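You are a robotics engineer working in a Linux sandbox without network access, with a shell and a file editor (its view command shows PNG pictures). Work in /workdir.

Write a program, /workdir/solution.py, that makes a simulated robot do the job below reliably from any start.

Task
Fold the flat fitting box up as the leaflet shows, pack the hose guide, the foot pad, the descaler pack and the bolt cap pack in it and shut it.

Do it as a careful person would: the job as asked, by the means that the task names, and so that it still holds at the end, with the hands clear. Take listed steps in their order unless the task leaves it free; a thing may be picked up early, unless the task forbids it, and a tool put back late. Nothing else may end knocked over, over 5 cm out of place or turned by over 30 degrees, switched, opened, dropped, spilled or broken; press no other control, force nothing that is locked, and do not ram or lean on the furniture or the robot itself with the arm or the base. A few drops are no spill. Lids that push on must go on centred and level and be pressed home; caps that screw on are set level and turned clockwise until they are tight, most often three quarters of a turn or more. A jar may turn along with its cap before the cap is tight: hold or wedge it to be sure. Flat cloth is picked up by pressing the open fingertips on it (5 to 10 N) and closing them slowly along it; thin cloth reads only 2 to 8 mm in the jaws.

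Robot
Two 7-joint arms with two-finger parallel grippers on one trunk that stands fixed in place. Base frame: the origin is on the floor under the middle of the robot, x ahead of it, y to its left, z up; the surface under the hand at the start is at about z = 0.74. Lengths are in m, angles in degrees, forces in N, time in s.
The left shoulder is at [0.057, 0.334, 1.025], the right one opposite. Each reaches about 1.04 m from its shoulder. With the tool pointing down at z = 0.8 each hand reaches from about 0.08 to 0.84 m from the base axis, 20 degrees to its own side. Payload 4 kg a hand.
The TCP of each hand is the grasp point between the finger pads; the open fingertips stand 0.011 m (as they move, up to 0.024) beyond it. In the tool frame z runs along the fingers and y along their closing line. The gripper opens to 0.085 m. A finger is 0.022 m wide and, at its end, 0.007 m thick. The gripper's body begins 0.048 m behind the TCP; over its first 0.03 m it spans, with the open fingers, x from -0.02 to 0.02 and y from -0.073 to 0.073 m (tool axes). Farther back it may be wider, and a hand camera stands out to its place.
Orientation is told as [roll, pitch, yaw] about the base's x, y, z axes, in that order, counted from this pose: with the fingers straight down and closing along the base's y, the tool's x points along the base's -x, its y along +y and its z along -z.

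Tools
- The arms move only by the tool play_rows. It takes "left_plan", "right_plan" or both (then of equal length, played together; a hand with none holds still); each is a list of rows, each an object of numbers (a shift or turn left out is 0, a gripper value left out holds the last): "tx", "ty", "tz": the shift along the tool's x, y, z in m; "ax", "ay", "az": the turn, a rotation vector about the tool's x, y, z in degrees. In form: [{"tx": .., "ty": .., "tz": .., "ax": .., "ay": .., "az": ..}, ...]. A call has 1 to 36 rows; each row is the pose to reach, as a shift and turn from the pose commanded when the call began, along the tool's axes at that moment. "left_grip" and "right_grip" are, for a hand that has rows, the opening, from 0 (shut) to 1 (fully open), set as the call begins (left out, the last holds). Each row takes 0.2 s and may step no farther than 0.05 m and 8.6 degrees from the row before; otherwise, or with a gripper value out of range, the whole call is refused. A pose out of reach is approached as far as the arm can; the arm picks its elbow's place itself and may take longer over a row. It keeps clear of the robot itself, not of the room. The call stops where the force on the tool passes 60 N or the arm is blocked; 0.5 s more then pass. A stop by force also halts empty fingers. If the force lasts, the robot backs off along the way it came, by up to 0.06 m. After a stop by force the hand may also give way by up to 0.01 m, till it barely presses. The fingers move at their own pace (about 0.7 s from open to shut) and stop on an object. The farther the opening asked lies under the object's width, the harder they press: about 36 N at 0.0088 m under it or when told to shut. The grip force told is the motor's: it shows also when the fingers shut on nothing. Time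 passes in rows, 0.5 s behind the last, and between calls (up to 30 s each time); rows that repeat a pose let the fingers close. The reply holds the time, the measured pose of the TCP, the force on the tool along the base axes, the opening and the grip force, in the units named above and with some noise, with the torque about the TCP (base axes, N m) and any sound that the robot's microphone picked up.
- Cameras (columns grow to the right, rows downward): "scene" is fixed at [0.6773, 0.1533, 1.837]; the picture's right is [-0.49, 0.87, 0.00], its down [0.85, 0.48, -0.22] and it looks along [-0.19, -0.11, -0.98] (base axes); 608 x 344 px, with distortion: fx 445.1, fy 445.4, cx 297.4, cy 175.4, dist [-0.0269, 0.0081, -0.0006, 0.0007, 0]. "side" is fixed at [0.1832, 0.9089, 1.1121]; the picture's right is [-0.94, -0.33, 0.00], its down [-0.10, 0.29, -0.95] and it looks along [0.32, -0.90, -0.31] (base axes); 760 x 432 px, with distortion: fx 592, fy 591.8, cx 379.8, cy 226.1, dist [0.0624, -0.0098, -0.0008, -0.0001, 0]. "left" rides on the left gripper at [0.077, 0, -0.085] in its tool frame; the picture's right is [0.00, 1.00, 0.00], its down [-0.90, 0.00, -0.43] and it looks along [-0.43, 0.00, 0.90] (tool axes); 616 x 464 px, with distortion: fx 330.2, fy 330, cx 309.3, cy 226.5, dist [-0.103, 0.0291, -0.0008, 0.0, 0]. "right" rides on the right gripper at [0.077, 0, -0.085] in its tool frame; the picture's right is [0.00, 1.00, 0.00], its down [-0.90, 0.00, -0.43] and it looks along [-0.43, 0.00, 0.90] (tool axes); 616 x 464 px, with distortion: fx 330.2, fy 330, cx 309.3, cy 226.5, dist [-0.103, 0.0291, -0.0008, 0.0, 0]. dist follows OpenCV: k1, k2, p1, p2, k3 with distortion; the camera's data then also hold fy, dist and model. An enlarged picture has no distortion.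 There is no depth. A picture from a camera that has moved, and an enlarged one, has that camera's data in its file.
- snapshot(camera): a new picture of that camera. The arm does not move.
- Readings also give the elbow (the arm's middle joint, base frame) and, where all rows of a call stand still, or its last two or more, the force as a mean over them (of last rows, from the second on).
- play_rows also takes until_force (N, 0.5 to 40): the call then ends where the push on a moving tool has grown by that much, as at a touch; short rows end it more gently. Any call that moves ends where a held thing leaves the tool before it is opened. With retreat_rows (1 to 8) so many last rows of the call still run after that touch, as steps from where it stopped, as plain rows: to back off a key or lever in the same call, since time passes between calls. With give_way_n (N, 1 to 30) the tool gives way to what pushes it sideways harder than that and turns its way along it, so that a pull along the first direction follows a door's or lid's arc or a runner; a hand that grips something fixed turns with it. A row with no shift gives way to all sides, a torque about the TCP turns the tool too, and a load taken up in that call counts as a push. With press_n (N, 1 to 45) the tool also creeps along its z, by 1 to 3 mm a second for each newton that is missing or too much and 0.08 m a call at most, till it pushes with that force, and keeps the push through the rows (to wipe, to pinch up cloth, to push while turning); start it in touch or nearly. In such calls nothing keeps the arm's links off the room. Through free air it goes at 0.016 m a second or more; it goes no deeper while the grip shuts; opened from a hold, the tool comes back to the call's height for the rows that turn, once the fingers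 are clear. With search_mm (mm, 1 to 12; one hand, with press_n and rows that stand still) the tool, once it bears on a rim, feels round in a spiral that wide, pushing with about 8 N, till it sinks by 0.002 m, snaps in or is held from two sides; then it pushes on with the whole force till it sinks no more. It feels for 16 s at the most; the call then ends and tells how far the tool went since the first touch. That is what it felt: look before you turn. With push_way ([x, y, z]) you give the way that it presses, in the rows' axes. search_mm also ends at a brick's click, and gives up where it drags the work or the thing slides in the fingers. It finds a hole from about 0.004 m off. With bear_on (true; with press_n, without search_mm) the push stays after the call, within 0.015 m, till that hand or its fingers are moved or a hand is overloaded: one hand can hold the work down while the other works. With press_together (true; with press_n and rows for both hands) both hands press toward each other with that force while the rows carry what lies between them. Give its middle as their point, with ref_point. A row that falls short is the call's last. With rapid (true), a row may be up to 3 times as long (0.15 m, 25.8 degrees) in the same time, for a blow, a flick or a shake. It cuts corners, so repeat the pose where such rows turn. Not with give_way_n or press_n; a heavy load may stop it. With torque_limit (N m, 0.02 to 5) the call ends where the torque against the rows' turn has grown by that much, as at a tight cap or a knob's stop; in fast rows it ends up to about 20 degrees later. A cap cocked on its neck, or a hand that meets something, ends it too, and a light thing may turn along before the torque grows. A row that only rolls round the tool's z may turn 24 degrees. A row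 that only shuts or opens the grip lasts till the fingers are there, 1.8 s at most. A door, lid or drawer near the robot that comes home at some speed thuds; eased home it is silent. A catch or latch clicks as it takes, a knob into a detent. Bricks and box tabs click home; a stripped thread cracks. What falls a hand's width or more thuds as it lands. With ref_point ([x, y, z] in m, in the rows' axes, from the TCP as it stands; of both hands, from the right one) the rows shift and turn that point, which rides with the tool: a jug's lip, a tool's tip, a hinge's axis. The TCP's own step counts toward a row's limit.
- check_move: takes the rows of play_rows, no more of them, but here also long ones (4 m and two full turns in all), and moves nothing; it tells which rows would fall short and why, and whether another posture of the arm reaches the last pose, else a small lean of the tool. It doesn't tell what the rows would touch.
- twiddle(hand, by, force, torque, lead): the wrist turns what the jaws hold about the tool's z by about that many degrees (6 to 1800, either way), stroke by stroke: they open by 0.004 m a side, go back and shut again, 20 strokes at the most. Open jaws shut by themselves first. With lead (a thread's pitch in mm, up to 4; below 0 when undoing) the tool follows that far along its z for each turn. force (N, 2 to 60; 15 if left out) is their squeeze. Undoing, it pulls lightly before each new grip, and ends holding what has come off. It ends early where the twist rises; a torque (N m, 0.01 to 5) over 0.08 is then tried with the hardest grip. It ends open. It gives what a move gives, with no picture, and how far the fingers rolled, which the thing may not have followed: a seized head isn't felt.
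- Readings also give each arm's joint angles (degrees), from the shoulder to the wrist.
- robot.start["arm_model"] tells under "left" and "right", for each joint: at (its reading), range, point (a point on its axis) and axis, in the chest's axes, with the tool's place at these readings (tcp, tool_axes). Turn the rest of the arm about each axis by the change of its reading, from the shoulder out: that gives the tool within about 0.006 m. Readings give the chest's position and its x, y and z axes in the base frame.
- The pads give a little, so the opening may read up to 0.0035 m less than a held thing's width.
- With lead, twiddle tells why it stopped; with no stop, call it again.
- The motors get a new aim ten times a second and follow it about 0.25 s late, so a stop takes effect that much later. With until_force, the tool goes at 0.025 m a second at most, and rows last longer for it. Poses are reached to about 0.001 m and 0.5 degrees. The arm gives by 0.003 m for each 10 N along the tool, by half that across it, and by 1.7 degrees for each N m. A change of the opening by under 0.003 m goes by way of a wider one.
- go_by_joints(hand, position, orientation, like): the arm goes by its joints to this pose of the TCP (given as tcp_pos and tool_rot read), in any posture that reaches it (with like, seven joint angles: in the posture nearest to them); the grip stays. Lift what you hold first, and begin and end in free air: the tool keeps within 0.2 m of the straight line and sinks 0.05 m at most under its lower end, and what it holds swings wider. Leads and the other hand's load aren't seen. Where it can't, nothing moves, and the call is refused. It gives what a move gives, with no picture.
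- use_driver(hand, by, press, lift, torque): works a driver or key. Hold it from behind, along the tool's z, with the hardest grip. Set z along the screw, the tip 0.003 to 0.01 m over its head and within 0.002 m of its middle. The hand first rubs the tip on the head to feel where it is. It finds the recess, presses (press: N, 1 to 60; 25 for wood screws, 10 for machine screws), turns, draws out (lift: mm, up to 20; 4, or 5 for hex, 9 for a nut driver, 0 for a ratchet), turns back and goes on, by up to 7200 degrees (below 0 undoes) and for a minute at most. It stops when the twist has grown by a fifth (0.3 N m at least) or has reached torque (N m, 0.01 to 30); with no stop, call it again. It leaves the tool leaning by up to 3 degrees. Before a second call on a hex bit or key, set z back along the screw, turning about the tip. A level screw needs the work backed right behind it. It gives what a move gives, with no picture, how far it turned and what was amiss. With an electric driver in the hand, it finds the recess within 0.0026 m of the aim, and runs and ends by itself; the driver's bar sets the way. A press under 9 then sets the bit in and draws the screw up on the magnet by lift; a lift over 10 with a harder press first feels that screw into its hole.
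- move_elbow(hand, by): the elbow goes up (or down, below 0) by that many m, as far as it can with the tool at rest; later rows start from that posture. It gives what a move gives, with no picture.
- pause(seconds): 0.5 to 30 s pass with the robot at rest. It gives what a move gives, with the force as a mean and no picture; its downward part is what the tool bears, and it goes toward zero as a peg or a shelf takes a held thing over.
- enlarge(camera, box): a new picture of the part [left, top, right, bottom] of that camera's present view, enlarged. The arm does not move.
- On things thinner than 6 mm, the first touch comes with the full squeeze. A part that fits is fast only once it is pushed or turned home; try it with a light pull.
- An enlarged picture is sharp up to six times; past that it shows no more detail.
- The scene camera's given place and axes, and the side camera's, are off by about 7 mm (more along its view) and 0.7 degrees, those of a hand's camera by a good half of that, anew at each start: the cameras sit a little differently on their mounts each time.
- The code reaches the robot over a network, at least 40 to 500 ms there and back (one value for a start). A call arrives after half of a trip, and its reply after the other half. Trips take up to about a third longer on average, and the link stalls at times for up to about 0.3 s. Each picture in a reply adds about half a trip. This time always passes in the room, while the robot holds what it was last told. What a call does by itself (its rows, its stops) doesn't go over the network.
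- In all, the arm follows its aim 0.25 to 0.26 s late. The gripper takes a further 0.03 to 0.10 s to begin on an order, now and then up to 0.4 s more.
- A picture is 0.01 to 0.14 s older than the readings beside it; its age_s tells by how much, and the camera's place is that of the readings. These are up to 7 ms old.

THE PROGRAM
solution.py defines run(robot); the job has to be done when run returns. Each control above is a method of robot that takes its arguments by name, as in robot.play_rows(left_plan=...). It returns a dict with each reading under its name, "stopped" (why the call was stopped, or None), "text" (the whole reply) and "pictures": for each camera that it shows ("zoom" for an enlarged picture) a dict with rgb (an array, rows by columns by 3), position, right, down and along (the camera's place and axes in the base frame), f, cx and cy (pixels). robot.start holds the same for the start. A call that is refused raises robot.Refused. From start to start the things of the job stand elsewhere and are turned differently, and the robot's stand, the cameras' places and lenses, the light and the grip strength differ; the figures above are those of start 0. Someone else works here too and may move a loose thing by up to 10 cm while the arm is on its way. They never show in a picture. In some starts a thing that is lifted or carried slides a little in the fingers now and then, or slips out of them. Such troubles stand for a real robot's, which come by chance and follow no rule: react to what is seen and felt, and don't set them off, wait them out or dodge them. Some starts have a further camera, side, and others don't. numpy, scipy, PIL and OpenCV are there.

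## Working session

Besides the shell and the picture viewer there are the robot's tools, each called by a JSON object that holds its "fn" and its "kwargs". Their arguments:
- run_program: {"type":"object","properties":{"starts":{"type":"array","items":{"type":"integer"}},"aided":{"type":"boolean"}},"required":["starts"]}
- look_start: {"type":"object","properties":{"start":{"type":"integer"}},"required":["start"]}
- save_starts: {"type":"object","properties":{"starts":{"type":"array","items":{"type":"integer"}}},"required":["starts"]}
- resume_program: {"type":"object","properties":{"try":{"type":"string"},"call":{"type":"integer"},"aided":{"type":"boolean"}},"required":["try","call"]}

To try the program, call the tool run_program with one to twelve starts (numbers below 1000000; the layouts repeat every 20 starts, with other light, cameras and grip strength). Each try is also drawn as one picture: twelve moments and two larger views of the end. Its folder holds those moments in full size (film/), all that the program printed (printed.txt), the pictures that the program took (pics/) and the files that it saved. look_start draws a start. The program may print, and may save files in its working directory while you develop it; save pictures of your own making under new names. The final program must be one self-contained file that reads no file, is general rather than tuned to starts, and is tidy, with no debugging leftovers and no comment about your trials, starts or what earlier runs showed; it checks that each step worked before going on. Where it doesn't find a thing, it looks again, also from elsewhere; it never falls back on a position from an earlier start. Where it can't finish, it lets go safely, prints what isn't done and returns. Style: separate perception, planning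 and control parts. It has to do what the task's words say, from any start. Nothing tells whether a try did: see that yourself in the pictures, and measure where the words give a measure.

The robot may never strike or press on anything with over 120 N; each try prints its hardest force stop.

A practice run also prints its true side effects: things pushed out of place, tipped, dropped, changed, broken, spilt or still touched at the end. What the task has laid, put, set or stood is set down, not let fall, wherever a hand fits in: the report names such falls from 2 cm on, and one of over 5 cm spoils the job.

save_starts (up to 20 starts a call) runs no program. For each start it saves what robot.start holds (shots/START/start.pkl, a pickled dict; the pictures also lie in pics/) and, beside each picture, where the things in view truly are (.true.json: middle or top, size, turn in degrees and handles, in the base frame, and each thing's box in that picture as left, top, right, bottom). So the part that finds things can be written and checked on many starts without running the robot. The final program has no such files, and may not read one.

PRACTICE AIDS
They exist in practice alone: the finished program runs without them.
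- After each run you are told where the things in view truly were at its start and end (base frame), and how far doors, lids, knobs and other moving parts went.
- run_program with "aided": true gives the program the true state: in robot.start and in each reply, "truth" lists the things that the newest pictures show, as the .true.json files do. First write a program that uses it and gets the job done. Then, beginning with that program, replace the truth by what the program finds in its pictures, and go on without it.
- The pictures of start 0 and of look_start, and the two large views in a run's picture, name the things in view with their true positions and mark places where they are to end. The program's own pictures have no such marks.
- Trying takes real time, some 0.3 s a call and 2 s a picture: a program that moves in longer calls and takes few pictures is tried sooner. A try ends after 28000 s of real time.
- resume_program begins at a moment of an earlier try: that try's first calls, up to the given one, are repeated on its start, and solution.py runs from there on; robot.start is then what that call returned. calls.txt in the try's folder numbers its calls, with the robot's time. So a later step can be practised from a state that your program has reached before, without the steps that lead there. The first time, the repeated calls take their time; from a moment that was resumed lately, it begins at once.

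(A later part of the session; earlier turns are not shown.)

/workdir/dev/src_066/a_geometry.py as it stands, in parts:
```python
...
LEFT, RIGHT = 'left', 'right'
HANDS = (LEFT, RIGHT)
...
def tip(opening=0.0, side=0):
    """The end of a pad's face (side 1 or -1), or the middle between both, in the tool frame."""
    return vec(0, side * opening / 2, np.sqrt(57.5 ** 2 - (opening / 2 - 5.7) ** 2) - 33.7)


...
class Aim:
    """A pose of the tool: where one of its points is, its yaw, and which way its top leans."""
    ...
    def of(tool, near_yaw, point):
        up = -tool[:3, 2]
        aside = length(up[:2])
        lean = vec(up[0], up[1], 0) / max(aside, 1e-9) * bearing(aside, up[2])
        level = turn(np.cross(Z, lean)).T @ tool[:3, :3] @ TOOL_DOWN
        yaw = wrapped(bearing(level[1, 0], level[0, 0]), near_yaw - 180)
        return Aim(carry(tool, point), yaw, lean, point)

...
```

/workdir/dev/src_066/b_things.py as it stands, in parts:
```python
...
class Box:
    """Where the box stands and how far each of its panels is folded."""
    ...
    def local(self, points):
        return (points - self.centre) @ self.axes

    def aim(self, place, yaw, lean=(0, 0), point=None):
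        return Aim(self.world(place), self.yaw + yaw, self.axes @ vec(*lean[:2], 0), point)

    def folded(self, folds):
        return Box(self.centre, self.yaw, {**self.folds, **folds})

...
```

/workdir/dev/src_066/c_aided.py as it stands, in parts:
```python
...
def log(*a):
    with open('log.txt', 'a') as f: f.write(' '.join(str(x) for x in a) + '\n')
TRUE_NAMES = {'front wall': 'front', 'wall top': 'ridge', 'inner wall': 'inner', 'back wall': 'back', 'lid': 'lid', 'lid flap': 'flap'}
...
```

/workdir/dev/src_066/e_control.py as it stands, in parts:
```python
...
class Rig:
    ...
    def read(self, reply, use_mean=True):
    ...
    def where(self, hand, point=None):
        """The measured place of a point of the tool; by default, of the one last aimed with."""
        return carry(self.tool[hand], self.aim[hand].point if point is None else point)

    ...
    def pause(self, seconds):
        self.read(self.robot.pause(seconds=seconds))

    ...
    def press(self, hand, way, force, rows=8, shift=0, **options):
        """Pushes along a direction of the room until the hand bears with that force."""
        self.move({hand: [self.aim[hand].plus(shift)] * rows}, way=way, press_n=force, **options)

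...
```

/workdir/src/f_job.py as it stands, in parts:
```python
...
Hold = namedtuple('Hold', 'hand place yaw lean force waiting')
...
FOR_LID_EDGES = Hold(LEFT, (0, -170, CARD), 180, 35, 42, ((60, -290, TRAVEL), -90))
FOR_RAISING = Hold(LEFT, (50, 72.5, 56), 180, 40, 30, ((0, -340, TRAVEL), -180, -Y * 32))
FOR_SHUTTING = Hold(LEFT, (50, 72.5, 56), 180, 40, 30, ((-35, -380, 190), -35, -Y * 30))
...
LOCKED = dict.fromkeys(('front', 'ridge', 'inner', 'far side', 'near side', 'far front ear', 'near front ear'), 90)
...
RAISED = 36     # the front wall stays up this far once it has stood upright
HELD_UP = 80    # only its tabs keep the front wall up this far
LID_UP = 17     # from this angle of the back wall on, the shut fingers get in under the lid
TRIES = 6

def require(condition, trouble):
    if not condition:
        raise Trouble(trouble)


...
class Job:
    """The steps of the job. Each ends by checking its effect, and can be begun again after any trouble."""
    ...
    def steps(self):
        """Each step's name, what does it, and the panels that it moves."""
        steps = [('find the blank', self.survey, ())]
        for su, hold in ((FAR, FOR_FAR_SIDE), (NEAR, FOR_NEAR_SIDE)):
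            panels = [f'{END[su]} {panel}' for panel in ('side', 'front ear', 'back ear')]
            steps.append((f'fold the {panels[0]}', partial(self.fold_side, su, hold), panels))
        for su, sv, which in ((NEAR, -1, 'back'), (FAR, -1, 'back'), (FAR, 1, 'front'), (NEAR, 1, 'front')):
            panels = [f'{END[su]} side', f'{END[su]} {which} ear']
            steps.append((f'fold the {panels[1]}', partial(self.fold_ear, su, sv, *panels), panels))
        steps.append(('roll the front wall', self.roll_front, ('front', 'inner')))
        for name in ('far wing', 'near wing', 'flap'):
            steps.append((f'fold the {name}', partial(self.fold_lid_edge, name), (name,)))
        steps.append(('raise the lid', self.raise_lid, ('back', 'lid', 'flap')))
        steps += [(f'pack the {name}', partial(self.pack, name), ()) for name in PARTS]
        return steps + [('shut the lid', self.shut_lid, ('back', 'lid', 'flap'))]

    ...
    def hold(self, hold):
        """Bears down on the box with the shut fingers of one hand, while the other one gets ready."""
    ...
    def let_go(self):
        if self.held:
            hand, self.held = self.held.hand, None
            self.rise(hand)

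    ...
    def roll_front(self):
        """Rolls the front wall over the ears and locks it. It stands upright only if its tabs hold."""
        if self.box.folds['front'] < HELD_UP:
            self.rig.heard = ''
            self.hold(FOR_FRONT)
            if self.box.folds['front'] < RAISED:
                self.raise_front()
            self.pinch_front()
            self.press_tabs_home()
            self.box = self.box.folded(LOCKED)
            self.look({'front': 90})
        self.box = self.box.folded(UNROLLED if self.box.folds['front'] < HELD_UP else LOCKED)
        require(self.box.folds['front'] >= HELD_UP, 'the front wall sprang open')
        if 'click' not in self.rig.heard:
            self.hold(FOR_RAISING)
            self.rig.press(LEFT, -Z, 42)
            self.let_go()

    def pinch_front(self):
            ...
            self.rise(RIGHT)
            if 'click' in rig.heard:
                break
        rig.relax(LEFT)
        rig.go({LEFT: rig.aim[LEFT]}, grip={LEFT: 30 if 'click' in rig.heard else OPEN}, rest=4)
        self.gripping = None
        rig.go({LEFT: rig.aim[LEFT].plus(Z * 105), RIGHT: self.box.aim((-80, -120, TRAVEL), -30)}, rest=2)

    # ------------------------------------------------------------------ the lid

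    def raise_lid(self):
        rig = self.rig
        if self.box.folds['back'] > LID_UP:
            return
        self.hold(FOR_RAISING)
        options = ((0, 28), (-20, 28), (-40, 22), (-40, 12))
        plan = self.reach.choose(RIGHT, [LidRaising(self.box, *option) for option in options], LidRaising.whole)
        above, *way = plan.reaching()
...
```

{"fn": "resume_program", "kwargs": {"try": "071_start165", "call": 197, "aided": true}}

```text
start 165: the program ran to its end; ended at 366 s after 40 calls; force stops 0; side effects: none; picture: runs/075_start165/film.png
truly, at the start (base frame, m): flat fitting box middle [0.511, 0.103, 0.75], turned 174.0 degrees; hose guide middle [0.508, 0.345, 0.757], turned -85.0 degrees; flat fitting box inside top [0.51, 0.101, 0.752], turned 174.0 degrees; foot pad middle [0.415, 0.414, 0.757], turned -35.0 degrees; descaler pack middle [0.502, -0.377, 0.757], turned 120.0 degrees; bolt cap pack middle [0.614, -0.33, 0.757], turned 35.0 degrees; flat fitting box lid flap middle [0.477, -0.205, 0.75], turned to 0.0 degrees (shut 90.0, open 0.0); flat fitting box lid middle [0.488, -0.107, 0.75], turned to 0.0 degrees (shut 90.0, open 0.0); flat fitting box left lid wing middle [0.592, -0.122, 0.75], turned to 0.0 degrees (shut 90.0, open 0.0); flat fitting box right lid wing middle [0.383, -0.099, 0.75], turned to 0.0 degrees (shut 90.0, open 0.0); flat fitting box inner wall middle [0.529, 0.269, 0.75], turned to -0.0 degrees (shut 90.0, open 0.0); flat fitting box wall top middle [0.526, 0.24, 0.75], turned to -0.0 degrees (shut 90.0, open 0.0); flat fitting box right front ear middle [0.407, 0.222, 0.75], turned to -0.0 degrees (shut 90.0, open 0.0); flat fitting box front wall middle [0.522, 0.21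, 0.75], turned to -0.0 degrees (shut 90.0, open 0.0); flat fitting box back wall middle [0.499, -0.005, 0.75], turned to -0.0 degrees (shut 90.0, open 0.0); flat fitting box left back ear middle [0.614, -0.017, 0.75], turned to 0.0 degrees (shut 90.0, open 0.0)
truly, at the end (base frame, m): flat fitting box middle [0.506, 0.107, 0.751], turned 175.0 degrees; hose guide middle [0.508, 0.345, 0.757], turned -85.0 degrees; flat fitting box inside top [0.506, 0.106, 0.752], turned 175.0 degrees; foot pad middle [0.415, 0.414, 0.757], turned -35.0 degrees; descaler pack middle [0.502, -0.377, 0.757], turned 120.0 degrees; bolt cap pack middle [0.614, -0.33, 0.757], turned 35.0 degrees; flat fitting box wall top middle [0.513, 0.185, 0.803], turned to 93.0 degrees (shut 90.0, open 0.0); flat fitting box front wall middle [0.513, 0.189, 0.777], turned to 89.5 degrees (shut 90.0, open 0.0); flat fitting box inner wall middle [0.513, 0.182, 0.777], turned to 86.3 degrees (shut 90.0, open 0.0); flat fitting box left front ear middle [0.573, 0.18, 0.777], turned to 89.6 degrees (shut 90.0, open 0.0); flat fitting box right front ear middle [0.454, 0.191, 0.777], turned to 89.6 degrees (shut 90.0, open 0.0); flat fitting box lid flap middle [0.479, -0.201, 0.751], turned to 0.1 degrees (shut 90.0, open 0.0); flat fitting box left side middle [0.595, 0.099, 0.777], turned to 89.7 degrees (shut 90.0, open 0.0); flat fitting box right side middle [0.417, 0.115, 0.777], turned to 89.7 degrees (shut 90.0, open 0.0); flat fitting box lid middle [0.487, -0.103, 0.75], turned to 0.1 degrees (shut 90.0, open 0.0); flat fitting box left back ear middle [0.559, 0.025, 0.777], turned to 92.0 degrees (shut 90.0, open 0.0)
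truly, parts that move: flat fitting box lid flap turns from 90 (shut) to 0 (open) degrees: 0 at the start, 0 to 0.1 on the way, 0.1 at the end; flat fitting box lid turns from 90 (shut) to 0 (open) degrees: 0 at the start, -0.3 to 0.1 on the way, 0.1 at the end; flat fitting box left lid wing turns from 90 (shut) to 0 (open) degrees: 0 at the start, 0 to 0 on the way, 0 at the end; flat fitting box right lid wing turns from 90 (shut) to 0 (open) degrees: 0 at the start, 0 to 0 on the way, 0 at the end; flat fitting box inner wall turns from 90 (shut) to 0 (open) degrees: -0 at the start, -0 to 129.9 on the way, 86.3 at the end; flat fitting box wall top turns from 90 (shut) to 0 (open) degrees: -0 at the start, -0 to 94.3 on the way, 93 at the end; flat fitting box right front ear turns from 90 (shut) to 0 (open) degrees: -0 at the start, -76.6 to 148.8 on the way, 89.6 at the end; flat fitting box front wall turns from 90 (shut) to 0 (open) degrees: -0 at the start, -0 to 90.5 on the way, 89.5 at the end
```

```bash
cd /workdir; cut -c1-220 runs/075_start165/log.txt
```

```text
=== step 8 trial after call 197
   RIDGE before {'ridge': 84.7, 'inner': 94.5, 'front': 89.5, 'near side': 89.0, 'far side': 89.0, 'near front ear': 89.6, 'far front ear': 89.6}
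200 333s hold:1329 | l [48.4 74.6 125.6] F[0. -0. 0.3] w0 | r [0.1 -341.8 122.8] F[0.2 -0.1 0.3] w0
  LOOK 0 hold:1330 [511.4 105.7 749.3] -5.5 ag 1.00 | err [1.4 0.7 0.3] -0.5 tilt 0 ridge=85 inner=94
204 336s hold:1333 | l [50.2 72.6 64.9] F[-0.4 -0.1 -0.2] w0
205 338s hold:1335 | l [50.3 71.6 57. ] F[-6.5 2.2 29. ] w0
206 340s hold:1336 | l [50.3 71.8 57. ] F[0.4 -1.4 29.7] w0
  LOOK 1 hold:1337 [511.8 105.5 749.3] -5.6 ag 1.00 | err [0.8 0.5 0.3] -0.6 tilt 0 
   RIDGE held 30 {'ridge': 90.3, 'inner': 90.2, 'front': 90.2, 'near side': 89.3, 'far side': 89.3, 'near front ear': 89.8, 'far front ear': 89.8}
212 345s trial:9 | l [49.8 71.7 56.2] F[-2.9 1.9 41.5] w0
   RIDGE 42 {'ridge': 93.9, 'inner': 86.6, 'front': 90.5, 'near side': 89.7, 'far side': 89.7, 'near front ear': 90.0, 'far front ear': 90.0}
215 348s trial:10 | l [49.8 71.6 56.2] F[-2.2 -0.2 44.4] w0
   RIDGE 45 {'ridge': 93.9, 'inner': 86.5, 'front': 90.5, 'near side': 89.7, 'far side': 89.7, 'near front ear': 90.0, 'far front ear': 90.0}
218 350s rise:1349 | l [50.1 71.4 75. ] F[-0. 0.2 0.6] w0
219 351s rise:1350 | l [50.9 70.2 124.2] F[0.9 0.1 -1. ] w0
   RIDGE let go {'ridge': 92.7, 'inner': 86.5, 'front': 89.5, 'near side': 89.7, 'far side': 89.7, 'near front ear': 89.6, 'far front ear': 89.6}
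222 353s hold:1329 | l [0.7 73.1 125.4] F[-0.2 -0. 0.2] w0 | r [0.2 -339.3 126. ] F[0.1 0. 0. ] w0
  LOOK 2 hold:1330 [510.8 105.9 749.3] -5.5 ag 1.00 | err [0.8 0.9 0.3] -0.5 tilt 0 
226 356s hold:1333 | l [-0.1 71. 64.6] F[-0.3 0.1 -0.2] w0
227 359s hold:1335 | l [-0. 70.3 56.3] F[-9. 5.2 41.7] w0
228 360s hold:1336 | l [-0.1 71.9 56.3] F[1.7 -1. 41.4] w0
  LOOK 3 hold:1337 [510.8 105.8 749.3] -5.5 ag 0.99 | err [0.8 0.8 0.3] -0.5 tilt 1 ridge=94
   RIDGE middle 42 {'ridge': 94.3, 'inner': 86.2, 'front': 89.6, 'near side': 89.7, 'far side': 89.7, 'near front ear': 89.6, 'far front ear': 89.6}
234 364s rise:1349 | l [-1. 73.7 75.5] F[-0.3 0.4 0.1] w0
235 365s rise:1350 | l [0.1 72.1 125.7] F[-0.2 -0.1 0.6] w0
   RIDGE let go {'ridge': 93.0, 'inner': 86.3, 'front': 89.5, 'near side': 89.7, 'far side': 89.7, 'near front ear': 89.6, 'far front ear': 89.6}
```

```bash
cd /workdir; tail -n 30 runs/070_start171/log.txt | cut -c1-200; tail -n 5 runs/070_start171/calls.txt
```

```text
196 299s hold:1336 | r [-0.1 -33.1 3.5] F[-2.4 -1.4 40.3] w0
  LOOK 4 hold:1337 [437.1 208.5 749.3] -1.3 ag 0.87 | err [1.1 -0.5 0.3] 0.7 tilt 0 ridge=28 inner=72
200 305s pinch_front:1493 | l [49.4 104.7 134.3] F[0. -0.1 0.4] w44
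201 309s pinch_front:1494 | l [52.8 87.5 40.6] F[0.4 2.4 1.1] w44
202 311s pinch_front:1498 | l [52.4 67.2 37. ] F[-0.6 1.9 0.4] w36
203 313s pinch_front:1498 | l [52.8 69. 29.2] F[0.3 1. 2. ] w30
     >> stopped in row 4 (left hand): the held thing left the tool; the commanded pose is now the measured one
204 314s pinch_front:1498 | l [52. 71.7 25.5] F[0.5 3.2 4.6] w24
205 315s pinch_front:1498 | l [52.4 74.2 25.2] F[-0.6 -3.5 -0.5] w21
     >> stopped in row 4 (left hand): the held thing left the tool; the commanded pose is now the measured one
206 317s pinch_front:1498 | l [52.5 76.9 23.7] F[-0. -5.8 0.8] w13
207 318s pinch_front:1498 | l [52.8 76.4 23.7] F[0.6 3.7 2.8] w14
208 320s pinch_front:1498 | l [52.7 78.6 23.4] F[2.6 4.2 -3.1] w9
209 322s press_tabs_home:1504 | l [52.8 78.5 23.3] F[-4.9 5.9 22.6] w9
210 324s rise:1349 | r [-1.7 -34. 18.5] F[-0.2 0.1 0.4] w0
211 325s rise:1350 | r [-0.6 -36.9 124.3] F[0.2 0.2 -0.6] w0
212 327s press_tabs_home:1508 | r [-52.3 75. 67.9] F[-0.1 0.2 -0.5] w0
213 329s press_tabs_home:1510 | r [-52.2 76.3 60.2] F[-0.1 -4. 15.1] w0
214 330s press_tabs_home:1511 | l [53.1 76.4 23.8] F[1. 3.2 -4.9] w9
215 332s press_tabs_home:1512 | l [53.3 78.2 23.6] F[0.5 1. 0.8] w9
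216 334s press_tabs_home:1514 | r [-52.2 77.1 59.4] F[-2. -4.3 25.8] w0
217 336s press_tabs_home:1514 | r [-52.3 77.5 58.9] F[-2.3 -6.3 32.5] w0
     >> heard: click, click
218 338s press_tabs_home:1514 | r [-52. 76.7 58. ] F[-1.8 -7.3 42. ] w0
219 340s rise:1349 | r [-51.7 76.9 66.3] F[-0. -0. -0.1] w0 SHORT 10 0
220 341s rise:1350 | r [-52.3 77.2 126.6] F[-0.5 -0. 0.5] w0
221 342s press_tabs_home:1518 | l [53.3 74.1 25.9] F[0.3 -0.1 -0.6] w10
222 344s press_tabs_home:1519 | l [53.3 74.1 25.9] F[0.2 -0.2 0.1] w30
223 346s press_tabs_home:1521 | l [53.1 73.8 131.3] F[0. -0.3 0.6] w30 | r [-80.5 -121. 125.2] F[-0. -0.8 0. ] w0
  LOOK 5 roll_front:1482 [436.8 205.7 749.3] -2.2 ag 1.00 front=88 | err [0.8 0.7 0.3] -0.2 tilt 0 front=90 ridge=80 inner=99
222 344.3 s play_rows
223 346.3 s play_rows
224 346.4 s snapshot
225 346.5 s snapshot
226 346.6 s enlarge
```

```bash
cd /workdir; cp -r src dev/src_073; python3 - <<'EOF'
p='src/f_job.py'; s=open(p).read()
s=s.replace("""FOR_RAISING = Hold(""","""FOR_SEATING = [Hold(LEFT, (u, 72, 56), 180, 40, 42, FOR_LID_EDGES.waiting) for u in (50, 0, -50)]
FOR_RAISING = Hold(""")
s=s.replace("""HELD_UP = 80    # only its tabs keep the front wall up this far
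""","""HELD_UP = 80    # only its tabs keep the front wall up this far
SEATED = 57.0   # a fingertip that presses on the front wall gets this low once the tabs are fully in
""")
s=s.replace("""        steps.append(('roll the front wall', self.roll_front, ('front', 'inner')))
""","""        steps.append(('roll the front wall', self.roll_front, ('front', 'inner')))
        steps.append(('seat the front wall', self.seat_front, ()))
""")
s=s.replace("""        if 'click' not in self.rig.heard:
            self.hold(FOR_RAISING)
            self.rig.press(LEFT, -Z, 42)
            self.let_go()
""","")
s=s.replace("""    # ------------------------------------------------------------------ the lid
""","""    def seat_front(self):
        \"\"\"Presses the wall's top down level, since the tabs click before they are all the way in their slots.\"\"\"
        self.hold(FOR_SEATING[self.retries % len(FOR_SEATING)])
        height = self.box.local(self.rig.where(LEFT))[2]
        self.let_go()
        require(height < SEATED + 0.5 * self.retries, "the front wall's top stands too high")

    # ------------------------------------------------------------------ the lid
""")
open(p,'w').write(s)
EOF
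./mka.sh
cat > hack.py <<'EOF'
def truth_ridge(tag):
    SPY.snapshot(camera='scene'); SPY.snapshot(camera='left')
    log('   RIDGE', tag, {TRUE_NAMES[k]: SPY.truth[k]['now'] for k in ('wall top', 'inner wall', 'front wall', 'right side', 'left side', 'right front ear', 'left front ear') if k in SPY.fresh})
def _steps(s):
    def trial():
        rig = s.rig
        if not s.retries:
            rig.pause(0.5); rig.aim = {h: Aim.of(rig.tool[h], rig.aim[h].yaw, tip()) for h in HANDS}
            s.held = None; s.box = Box((436.8, 205.7, 749.3), -2.2, s.box.folds).folded(LOCKED)
        truth_ridge('before')
        try: s.seat_front()
        finally: truth_ridge('after')
        for k in (1, 2):
            s.retries = k; s.seat_front(); truth_ridge('after more')
    return [None] * 7 + [('trial', trial, ())]
Job.steps = _steps
EOF
echo "070_start171 7 7" > resume.txt; grep -n "def of" -A8 src/a_geometry.py
```

```text
112:    def of(tool, near_yaw, point):
113-        up = -tool[:3, 2]
114-        aside = length(up[:2])
115-        lean = vec(up[0], up[1], 0) / max(aside, 1e-9) * bearing(aside, up[2])
116-        level = turn(np.cross(Z, lean)).T @ tool[:3, :3] @ TOOL_DOWN
117-        yaw = wrapped(bearing(level[1, 0], level[0, 0]), near_yaw - 180)
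118-        return Aim(carry(tool, point), yaw, lean, point)
119-
120-    def plus(self, shift):
```

{"fn": "resume_program", "kwargs": {"try": "070_start171", "call": 223, "aided": true}}

```text
start 171: the program ran to its end; ended at 403 s after 69 calls; force stops 0; side effects: none; picture: runs/076_start171/film.png
truly, at the start (base frame, m): flat fitting box middle [0.434, 0.205, 0.75], turned 177.0 degrees; hose guide middle [0.559, 0.543, 0.757], turned 156.0 degrees; flat fitting box inside top [0.434, 0.203, 0.752], turned 177.0 degrees; foot pad middle [0.286, 0.421, 0.757], turned -130.0 degrees; descaler pack middle [0.523, -0.242, 0.757], turned -177.0 degrees; bolt cap pack middle [0.296, -0.159, 0.757], turned -91.0 degrees; flat fitting box lid middle [0.423, -0.006, 0.75], turned to 0.0 degrees (shut 90.0, open 0.0); flat fitting box right lid wing middle [0.318, -0.004, 0.75], turned to 0.0 degrees (shut 90.0, open 0.0); flat fitting box back wall middle [0.429, 0.097, 0.75], turned to -0.0 degrees (shut 90.0, open 0.0); flat fitting box inner wall middle [0.443, 0.373, 0.75], turned to -0.0 degrees (shut 90.0, open 0.0); flat fitting box right back ear middle [0.313, 0.104, 0.75], turned to 0.0 degrees (shut 90.0, open 0.0); flat fitting box wall top middle [0.441, 0.343, 0.75], turned to -0.0 degrees (shut 90.0, open 0.0); flat fitting box front wall middle [0.44, 0.313, 0.75], turned to -0.0 degrees (shut 90.0, open 0.0); flat fitting box lid flap middle [0.419, -0.104, 0.75], turned to 0.0 degrees (shut 90.0, open 0.0); flat fitting box left front ear middle [0.555, 0.307, 0.75], turned to -0.0 degrees (shut 90.0, open 0.0); flat fitting box left lid wing middle [0.528, -0.014, 0.75], turned to 0.0 degrees (shut 90.0, open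 0.0)
truly, at the end (base frame, m): flat fitting box middle [0.433, 0.207, 0.751], turned 178.0 degrees; hose guide middle [0.559, 0.543, 0.757], turned 156.0 degrees; flat fitting box inside top [0.433, 0.206, 0.752], turned 178.0 degrees; foot pad middle [0.286, 0.421, 0.757], turned -130.0 degrees; descaler pack middle [0.523, -0.242, 0.757], turned -177.0 degrees; bolt cap pack middle [0.296, -0.159, 0.757], turned -91.0 degrees; flat fitting box wall top middle [0.436, 0.286, 0.803], turned to 92.4 degrees (shut 90.0, open 0.0); flat fitting box right front ear middle [0.376, 0.288, 0.777], turned to 89.6 degrees (shut 90.0, open 0.0); flat fitting box front wall middle [0.436, 0.289, 0.777], turned to 89.5 degrees (shut 90.0, open 0.0); flat fitting box inner wall middle [0.436, 0.282, 0.777], turned to 86.8 degrees (shut 90.0, open 0.0); flat fitting box right side middle [0.344, 0.21, 0.777], turned to 89.7 degrees (shut 90.0, open 0.0); flat fitting box left front ear middle [0.495, 0.284, 0.777], turned to 89.6 degrees (shut 90.0, open 0.0); flat fitting box lid flap middle [0.424, -0.102, 0.751], turned to 0.0 degrees (shut 90.0, open 0.0); flat fitting box left lid wing middle [0.532, -0.01, 0.75], turned to 0.0 degrees (shut 90.0, open 0.0); flat fitting box lid middle [0.427, -0.004, 0.75], turned to 0.1 degrees (shut 90.0, open 0.0); flat fitting box left side middle [0.522, 0.205, 0.777], turned to 89.7 degrees (shut 90.0, open 0.0)
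truly, parts that move: flat fitting box lid turns from 90 (shut) to 0 (open) degrees: 0 at the start, -0.1 to 0.1 on the way, 0.1 at the end; flat fitting box right lid wing turns from 90 (shut) to 0 (open) degrees: 0 at the start, 0 to 0 on the way, 0 at the end; flat fitting box back wall turns from 90 (shut) to 0 (open) degrees: -0 at the start, -0 to 0.4 on the way, 0.1 at the end; flat fitting box inner wall turns from 90 (shut) to 0 (open) degrees: -0 at the start, -0 to 127.1 on the way, 86.8 at the end; flat fitting box right back ear turns from 90 (shut) to 0 (open) degrees: 0 at the start, 0 to 91.8 on the way, 91.6 at the end; flat fitting box wall top turns from 90 (shut) to 0 (open) degrees: -0 at the start, -0 to 93.8 on the way, 92.4 at the end; flat fitting box front wall turns from 90 (shut) to 0 (open) degrees: -0 at the start, -0 to 90.5 on the way, 89.5 at the end; flat fitting box lid flap turns from 90 (shut) to 0 (open) degrees: 0 at the start, 0 to 0 on the way, 0 at the end
Trouble in "trial": the front wall's top stands too high
```

```bash
cd /workdir; cut -c1-220 runs/076_start171/log.txt
```

```text
=== step 7 trial after call 154
   RIDGE before {'ridge': 80.0, 'inner': 99.1, 'front': 89.5, 'near side': 88.9, 'far side': 88.9, 'near front ear': 89.6, 'far front ear': 89.6}
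158 350s hold:1332 | l [50.2 72.4 126.7] F[-0.1 0.1 -0.1] w0 | r [60. -289.9 125.5] F[0.1 -0. -0.2] w0
  LOOK 0 hold:1333 [437.9 205.7 749.3] -2.2 ag 1.00 | err [1.9 0.7 0.3] -0.2 tilt 0 ridge=80 inner=99
162 352s hold:1336 | l [48.5 71.1 65.3] F[0.1 -0.1 -0.2] w0
163 354s hold:1338 | l [48.6 69.8 57.2] F[-7. 0.7 40.2] w0
164 356s hold:1339 | l [48.9 70.6 57.3] F[-0.3 -0.6 41.7] w0
  LOOK 1 hold:1340 [437.7 205.8 749.3] -2.2 ag 0.99 | err [0.7 0.8 0.3] -0.2 tilt 1 ridge=80 inner=99
168 358s rise:1352 | l [49.1 70.2 81.5] F[-0.2 -0. 0.3] w0 SHORT 6 0
169 359s rise:1353 | l [48.9 70.2 125.2] F[-0.9 -0.1 0.2] w0
   RIDGE after {'ridge': 80.2, 'inner': 98.9, 'front': 89.6, 'far side': 88.9, 'near front ear': 89.6, 'far front ear': 89.6}
PRINT Trouble in "trial": the front wall's top stands too high
172 360s withdraw:1366 | l [48.6 70.4 124.5] F[-0.2 0.3 0.1] w0
173 362s withdraw:1368 | l [48.3 104.1 202.2] F[0.1 0.1 0.3] w0
174 364s withdraw:1366 | r [59.1 -289.8 125.4] F[-0.2 -0.1 -0.2] w0
175 365s withdraw:1368 | r [58.4 -290.2 214.7] F[-0.1 -0.1 0.7] w0
176 369s view_from:1280 | l [0.5 111. 239.2] F[-0.4 -0. -0. ] w0 | r [-0.1 -270. 239.5] F[-0.1 0.1 -0.3] w0
  LOOK 2 look_afresh:1289 [435.3 207.5 749.3] -1.9 ag 1.00 | err [0.3 0.5 0.3] 0.1 tilt 0 ridge=80 inner=99
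   RIDGE before {'ridge': 80.2, 'inner': 98.9, 'front': 89.6, 'near side': 88.9, 'far side': 88.9, 'near front ear': 89.6, 'far front ear': 89.6}
182 373s hold:1332 | l [0.5 72.8 125. ] F[0.2 0.3 -0.3] w0 | r [59.7 -289.4 125.1] F[0.1 -0.2 -0.2] w0
  LOOK 3 hold:1333 [435.9 207.1 749.3] -1.9 ag 1.00 | err [0.9 0.1 0.3] 0.1 tilt 0 ridge=80 inner=99
186 375s hold:1336 | l [0.5 73.2 65.2] F[0.1 0.1 -0.6] w0
187 377s hold:1338 | l [0.9 71.7 56.4] F[-4.2 1. 40.8] w0
188 379s hold:1339 | l [0.8 71.7 56.2] F[0.5 0. 40.4] w0
  LOOK 4 hold:1340 [435.7 207.1 749.3] -1.9 ag 0.99 | err [0.7 0.1 0.3] 0.1 tilt 0 
192 381s rise:1352 | l [0.8 71.7 81.1] F[0.1 0.2 -0. ] w0 SHORT 7 0
193 382s rise:1353 | l [0.6 71.7 126.1] F[0.5 -0.2 0.6] w0
   RIDGE after {'ridge': 92.6, 'inner': 86.6, 'front': 89.5, 'near side': 89.7, 'far side': 89.7, 'near front ear': 89.6, 'far front ear': 89.6}
196 383s hold:1332 | l [0.3 71.6 125.4] F[-0.4 0.3 -0.1] w0 | r [60.2 -290.2 125.3] F[-0.4 0.3 0.3] w0
  LOOK 5 hold:1333 [434.7 207.6 749.3] -1.8 ag 1.00 | err [0.7 0.6 0.3] 0.2 tilt 0 
200 385s hold:1336 | l [-0.4 71.6 64.7] F[0.2 0.2 -0.6] w0
201 388s hold:1338 | l [-0. 71.1 56.2] F[-3.6 0.8 41.7] w0
202 389s hold:1339 | l [-0. 71.2 56.2] F[-0.6 -0.3 42.3] w0
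  LOOK 6 hold:1340 [434.5 207.2 749.3] -1.8 ag 0.99 | err [0.5 0.2 0.3] 0.2 tilt 0 
206 391s rise:1352 | l [-0.6 72.5 83.1] F[-0.1 -0.2 -0. ] w0 SHORT 9 0
207 392s rise:1353 | l [-2.3 70.3 124.4] F[-0.1 0.8 0.1] w0
   RIDGE after more {'ridge': 92.6, 'inner': 86.7, 'front': 89.5, 'near side': 89.7, 'far side': 89.7, 'near front ear': 89.6, 'far front ear': 89.6}
210 394s hold:1332 | l [-50.8 71. 125.6] F[-0.4 -0.3 0.1] w0 | r [59.6 -290.2 124.4] F[0.2 0.2 0.3] w0
  LOOK 7 hold:1333 [435.4 207.8 749.3] -2.0 ag 1.00 | err [2.4 0.8 0.3] 0.0 tilt 0 
214 396s hold:1336 | l [-49.5 70.4 67. ] F[-0.1 0.1 -0.6] w0
215 398s hold:1338 | l [-49.5 69.7 56.6] F[-0.7 1.9 43.8] w0
216 400s hold:1339 | l [-49.5 70.1 56.6] F[0.1 -0.6 40.7] w0
  LOOK 8 hold:1340 [435.5 207.7 749.3] -2.0 ag 1.00 | err [2.5 0.7 0.3] -0.0 tilt 0 
220 402s rise:1352 | l [-48.7 70. 83.5] F[0.1 0.2 0.4] w0 SHORT 9 0
221 403s rise:1353 | l [-47.6 70.1 126.2] F[1. -0.7 0.1] w0
   RIDGE after more {'ridge': 92.4, 'inner': 86.8, 'front': 89.5, 'near side': 89.7, 'far side': 89.7, 'near front ear': 89.6, 'far front ear': 89.6}
```

```bash
cd /workdir; cat > hack.py <<'EOF'
def truth_ridge(tag):
    SPY.snapshot(camera='scene'); SPY.snapshot(camera='left')
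    log('   RIDGE', tag, {TRUE_NAMES[k]: SPY.truth[k]['now'] for k in ('wall top', 'inner wall', 'front wall') if k in SPY.fresh})
def _steps(s):
    def trial():
        rig = s.rig
        rig.pause(0.5); rig.aim = {h: Aim.of(rig.tool[h], rig.aim[h].yaw, tip()) for h in HANDS}
        s.held = None; s.box = Box((436.8, 205.7, 749.3), -2.2, s.box.folds).folded(LOCKED)
        for u, v in ((50, 75), (0, 70), (0, 75), (0, 72.5)):
            s.hold(FOR_SEATING[0]._replace(place=(u, v, 56))); s.let_go(); truth_ridge(f'{u} {v}')
            if SPY.truth['wall top']['now'] > 89: break
    return [None] * 7 + [('trial', trial, ())]
Job.steps = _steps
EOF
```

```text
(no output)
```

{"fn": "resume_program", "kwargs": {"try": "070_start171", "call": 223, "aided": true}}

```text
start 171: the program ran to its end; ended at 359 s after 15 calls; force stops 0; side effects: none; picture: runs/077_start171/film.png
truly, at the start (base frame, m): flat fitting box middle [0.434, 0.205, 0.75], turned 177.0 degrees; hose guide middle [0.559, 0.543, 0.757], turned 156.0 degrees; flat fitting box inside top [0.434, 0.203, 0.752], turned 177.0 degrees; foot pad middle [0.286, 0.421, 0.757], turned -130.0 degrees; descaler pack middle [0.523, -0.242, 0.757], turned -177.0 degrees; bolt cap pack middle [0.296, -0.159, 0.757], turned -91.0 degrees; flat fitting box lid middle [0.423, -0.006, 0.75], turned to 0.0 degrees (shut 90.0, open 0.0); flat fitting box right lid wing middle [0.318, -0.004, 0.75], turned to 0.0 degrees (shut 90.0, open 0.0); flat fitting box back wall middle [0.429, 0.097, 0.75], turned to -0.0 degrees (shut 90.0, open 0.0); flat fitting box inner wall middle [0.443, 0.373, 0.75], turned to -0.0 degrees (shut 90.0, open 0.0); flat fitting box right back ear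 middle [0.313, 0.104, 0.75], turned to 0.0 degrees (shut 90.0, open 0.0); flat fitting box wall top middle [0.441, 0.343, 0.75], turned to -0.0 degrees (shut 90.0, open 0.0); flat fitting box front wall middle [0.44, 0.313, 0.75], turned to -0.0 degrees (shut 90.0, open 0.0); flat fitting box lid flap middle [0.419, -0.104, 0.75], turned to 0.0 degrees (shut 90.0, open 0.0); flat fitting box left front ear middle [0.555, 0.307, 0.75], turned to -0.0 degrees (shut 90.0, open 0.0); flat fitting box left lid wing middle [0.528, -0.014, 0.75], turned to 0.0 degrees (shut 90.0, open 0.0)
truly, at the end (base frame, m): flat fitting box middle [0.434, 0.206, 0.751], turned 178.0 degrees; hose guide middle [0.559, 0.543, 0.757], turned 156.0 degrees; flat fitting box inside top [0.434, 0.204, 0.752], turned 178.0 degrees; foot pad middle [0.286, 0.421, 0.757], turned -130.0 degrees; descaler pack middle [0.523, -0.242, 0.757], turned -177.0 degrees; bolt cap pack middle [0.296, -0.159, 0.757], turned -91.0 degrees; flat fitting box wall top middle [0.436, 0.284, 0.804], turned to 89.1 degrees (shut 90.0, open 0.0); flat fitting box left front ear middle [0.496, 0.282, 0.777], turned to 89.6 degrees (shut 90.0, open 0.0); flat fitting box front wall middle [0.437, 0.288, 0.777], turned to 89.5 degrees (shut 90.0, open 0.0); flat fitting box inner wall middle [0.436, 0.28, 0.777], turned to 90.1 degrees (shut 90.0, open 0.0); flat fitting box left side middle [0.523, 0.203, 0.777], turned to 89.3 degrees (shut 90.0, open 0.0); flat fitting box lid flap middle [0.424, -0.104, 0.751], turned to 0.0 degrees (shut 90.0, open 0.0); flat fitting box left lid wing middle [0.532, -0.012, 0.75], turned to 0.0 degrees (shut 90.0, open 0.0); flat fitting box lid middle [0.427, -0.005, 0.75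], turned to 0.1 degrees (shut 90.0, open 0.0); flat fitting box left back ear middle [0.491, 0.127, 0.777], turned to 92.8 degrees (shut 90.0, open 0.0); flat fitting box right side middle [0.345, 0.209, 0.777], turned to 89.3 degrees (shut 90.0, open 0.0)
truly, parts that move: flat fitting box lid turns from 90 (shut) to 0 (open) degrees: 0 at the start, -0.1 to 0.1 on the way, 0.1 at the end; flat fitting box right lid wing turns from 90 (shut) to 0 (open) degrees: 0 at the start, 0 to 0 on the way, 0 at the end; flat fitting box back wall turns from 90 (shut) to 0 (open) degrees: -0 at the start, -0 to 0.1 on the way, 0.1 at the end; flat fitting box inner wall turns from 90 (shut) to 0 (open) degrees: -0 at the start, -0 to 99.1 on the way, 90.1 at the end; flat fitting box right back ear turns from 90 (shut) to 0 (open) degrees: 0 at the start, 0 to 91.6 on the way, 91.6 at the end; flat fitting box wall top turns from 90 (shut) to 0 (open) degrees: -0 at the start, -0 to 90.1 on the way, 89.1 at the end; flat fitting box front wall turns from 90 (shut) to 0 (open) degrees: -0 at the start, -0 to 90.5 on the way, 89.5 at the end; flat fitting box lid flap turns from 90 (shut) to 0 (open) degrees: 0 at the start, 0 to 0 on the way, 0 at the end
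```

```bash
cd /workdir; grep -E "RIDGE|hold:1339|hold:1340|PRINT" runs/077_start171/log.txt | cut -c1-200
```

```text
162 356s hold:1339 | l [48.9 73.8 56.4] F[0.9 -1.2 42. ] w0
  LOOK 1 hold:1340 [437.8 205.8 749.3] -2.2 ag 1.00 | err [0.8 0.8 0.3] -0.2 tilt 0 
   RIDGE 50 75 {'ridge': 89.1, 'inner': 90.1, 'front': 89.5}
```

```bash
cd /workdir; sed -i 's/FOR_SEATING = \[Hold(LEFT, (u, 72, 56), 180, 40, 42, FOR_LID_EDGES.waiting) for u in (50, 0, -50)\]/FOR_SEATING = [Hold(LEFT, (u, 74, 56), 180, 40, 42, FOR_LID_EDGES.waiting) for u in (0, 50, -50)]/' src/f_job.py; grep -n "FOR_SEATING =" src/f_job.py; ./mka.sh; sed -i 's/for u, v in ((50, 75), (0, 70), (0, 75), (0, 72.5)):/for u, v in ((0, 74), (50, 74), (0, 72.5)):/' hack.py
```

```text
11:FOR_SEATING = [Hold(LEFT, (u, 74, 56), 180, 40, 42, FOR_LID_EDGES.waiting) for u in (0, 50, -50)]
```

{"fn": "resume_program", "kwargs": {"try": "070_start171", "call": 223, "aided": true}}

```text
start 171: the program ran to its end; ended at 359 s after 15 calls; force stops 0; side effects: none; picture: runs/078_start171/film.png
truly, at the start (base frame, m): flat fitting box middle [0.434, 0.205, 0.75], turned 177.0 degrees; hose guide middle [0.559, 0.543, 0.757], turned 156.0 degrees; flat fitting box inside top [0.434, 0.203, 0.752], turned 177.0 degrees; foot pad middle [0.286, 0.421, 0.757], turned -130.0 degrees; descaler pack middle [0.523, -0.242, 0.757], turned -177.0 degrees; bolt cap pack middle [0.296, -0.159, 0.757], turned -91.0 degrees; flat fitting box lid middle [0.423, -0.006, 0.75], turned to 0.0 degrees (shut 90.0, open 0.0); flat fitting box right lid wing middle [0.318, -0.004, 0.75], turned to 0.0 degrees (shut 90.0, open 0.0); flat fitting box back wall middle [0.429, 0.097, 0.75], turned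 to -0.0 degrees (shut 90.0, open 0.0); flat fitting box inner wall middle [0.443, 0.373, 0.75], turned to -0.0 degrees (shut 90.0, open 0.0); flat fitting box right back ear middle [0.313, 0.104, 0.75], turned to 0.0 degrees (shut 90.0, open 0.0); flat fitting box wall top middle [0.441, 0.343, 0.75], turned to -0.0 degrees (shut 90.0, open 0.0); flat fitting box front wall middle [0.44, 0.313, 0.75], turned to -0.0 degrees (shut 90.0, open 0.0); flat fitting box lid flap middle [0.419, -0.104, 0.75], turned to 0.0 degrees (shut 90.0, open 0.0); flat fitting box left front ear middle [0.555, 0.307, 0.75], turned to -0.0 degrees (shut 90.0, open 0.0); flat fitting box left lid wing middle [0.528, -0.014, 0.75], turned to 0.0 degrees (shut 90.0, open 0.0)
truly, at the end (base frame, m): flat fitting box middle [0.436, 0.206, 0.751], turned 178.0 degrees; hose guide middle [0.559, 0.543, 0.757], turned 156.0 degrees; flat fitting box inside top [0.436, 0.204, 0.752], turned 178.0 degrees; foot pad middle [0.286, 0.421, 0.757], turned -130.0 degrees; descaler pack middle [0.523, -0.242, 0.757], turned -177.0 degrees; bolt cap pack middle [0.296, -0.159, 0.757], turned -91.0 degrees; flat fitting box wall top middle [0.439, 0.284, 0.803], turned to 92.0 degrees (shut 90.0, open 0.0); flat fitting box front wall middle [0.439, 0.288, 0.777], turned to 89.5 degrees (shut 90.0, open 0.0); flat fitting box inner wall middle [0.438, 0.28, 0.777], turned to 87.2 degrees (shut 90.0, open 0.0); flat fitting box left front ear middle [0.498, 0.282, 0.777], turned to 89.6 degrees (shut 90.0, open 0.0); flat fitting box lid flap middle [0.425, -0.104, 0.751], turned to 0.0 degrees (shut 90.0, open 0.0); flat fitting box left side middle [0.525, 0.203, 0.777], turned to 89.6 degrees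 (shut 90.0, open 0.0); flat fitting box right side middle [0.347, 0.209, 0.777], turned to 89.6 degrees (shut 90.0, open 0.0); flat fitting box left lid wing middle [0.533, -0.012, 0.75], turned to 0.0 degrees (shut 90.0, open 0.0); flat fitting box lid middle [0.429, -0.005, 0.75], turned to 0.2 degrees (shut 90.0, open 0.0); flat fitting box left back ear middle [0.493, 0.127, 0.777], turned to 92.8 degrees (shut 90.0, open 0.0)
truly, parts that move: flat fitting box lid turns from 90 (shut) to 0 (open) degrees: 0 at the start, -0.1 to 0.2 on the way, 0.2 at the end; flat fitting box right lid wing turns from 90 (shut) to 0 (open) degrees: 0 at the start, 0 to 0 on the way, 0 at the end; flat fitting box back wall turns from 90 (shut) to 0 (open) degrees: -0 at the start, -0 to 0.1 on the way, 0.1 at the end; flat fitting box inner wall turns from 90 (shut) to 0 (open) degrees: -0 at the start, -0 to 99.1 on the way, 87.2 at the end; flat fitting box right back ear turns from 90 (shut) to 0 (open) degrees: 0 at the start, 0 to 91.6 on the way, 91.6 at the end; flat fitting box wall top turns from 90 (shut) to 0 (open) degrees: -0 at the start, -0 to 92.7 on the way, 92 at the end; flat fitting box front wall turns from 90 (shut) to 0 (open) degrees: -0 at the start, -0 to 90.5 on the way, 89.5 at the end; flat fitting box lid flap turns from 90 (shut) to 0 (open) degrees: 0 at the start, 0 to 0 on the way, 0 at the end
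```

```bash
cd /workdir; grep -E "RIDGE|hold:1339|hold:1340|PRINT" runs/078_start171/log.txt | cut -c1-200
```

```text
162 356s hold:1339 | l [-1. 72.1 56.5] F[0.7 -1.4 41.2] w0
  LOOK 1 hold:1340 [437.1 205.7 749.3] -2.1 ag 1.00 | err [0.1 0.7 0.3] -0.1 tilt 0 
   RIDGE 0 74 {'ridge': 92.0, 'inner': 87.2, 'front': 89.5}
```

```bash
cd /workdir; rm -f hack.py resume.txt; python3 - <<'EOF'
p='src/f_job.py'; s=open(p).read()
s=s.replace("""        steps.append(('seat the front wall', self.seat_front, ()))
""","")
s=s.replace("""        require(self.box.folds['front'] >= HELD_UP, 'the front wall sprang open')
""","""        require(self.box.folds['front'] >= HELD_UP, 'the front wall sprang open')
        self.seat_front()
""")
s=s.replace("SEATED + 0.5 * self.retries","SEATED + 0.3 * self.retries")
open(p,'w').write(s)
EOF
./mkf.sh; diff dev/solution_073.py solution.py; awk 'length>120' solution.py | wc -l; python3 -m pyflakes solution.py 2>&1 | head; grep -nE "open\(|pickle|truth|import " solution.py; md5sum solution.py; cp solution.py dev/solution_079.py
```

```text
1192a1193
> FOR_SEATING = [Hold(LEFT, (u, 74, 56), 180, 40, 42, FOR_LID_EDGES.waiting) for u in (0, 50, -50)]
1206a1208
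> SEATED = 57.0   # a fingertip that presses on the front wall gets this low once the tabs are fully in
1485,1488c1487
<         if 'click' not in self.rig.heard:
<             self.hold(FOR_RAISING)
<             self.rig.press(LEFT, -Z, 42)
<             self.let_go()
---
>         self.seat_front()
1521a1521,1527
> 
>     def seat_front(self):
>         """Presses the wall's top down level, since the tabs click before they are all the way in their slots."""
>         self.hold(FOR_SEATING[self.retries % len(FOR_SEATING)])
>         height = self.box.local(self.rig.where(LEFT))[2]
>         self.let_go()
>         require(height < SEATED + 0.3 * self.retries, "the front wall's top stands too high")
0
python3.13: No module named pyflakes
8:import re
9:from collections import namedtuple
10:from functools import partial
12:import cv2
13:import numpy as np
14:from scipy.spatial.transform import Rotation
0430011baa072672c3fa54417b5c0f3f  solution.py
```

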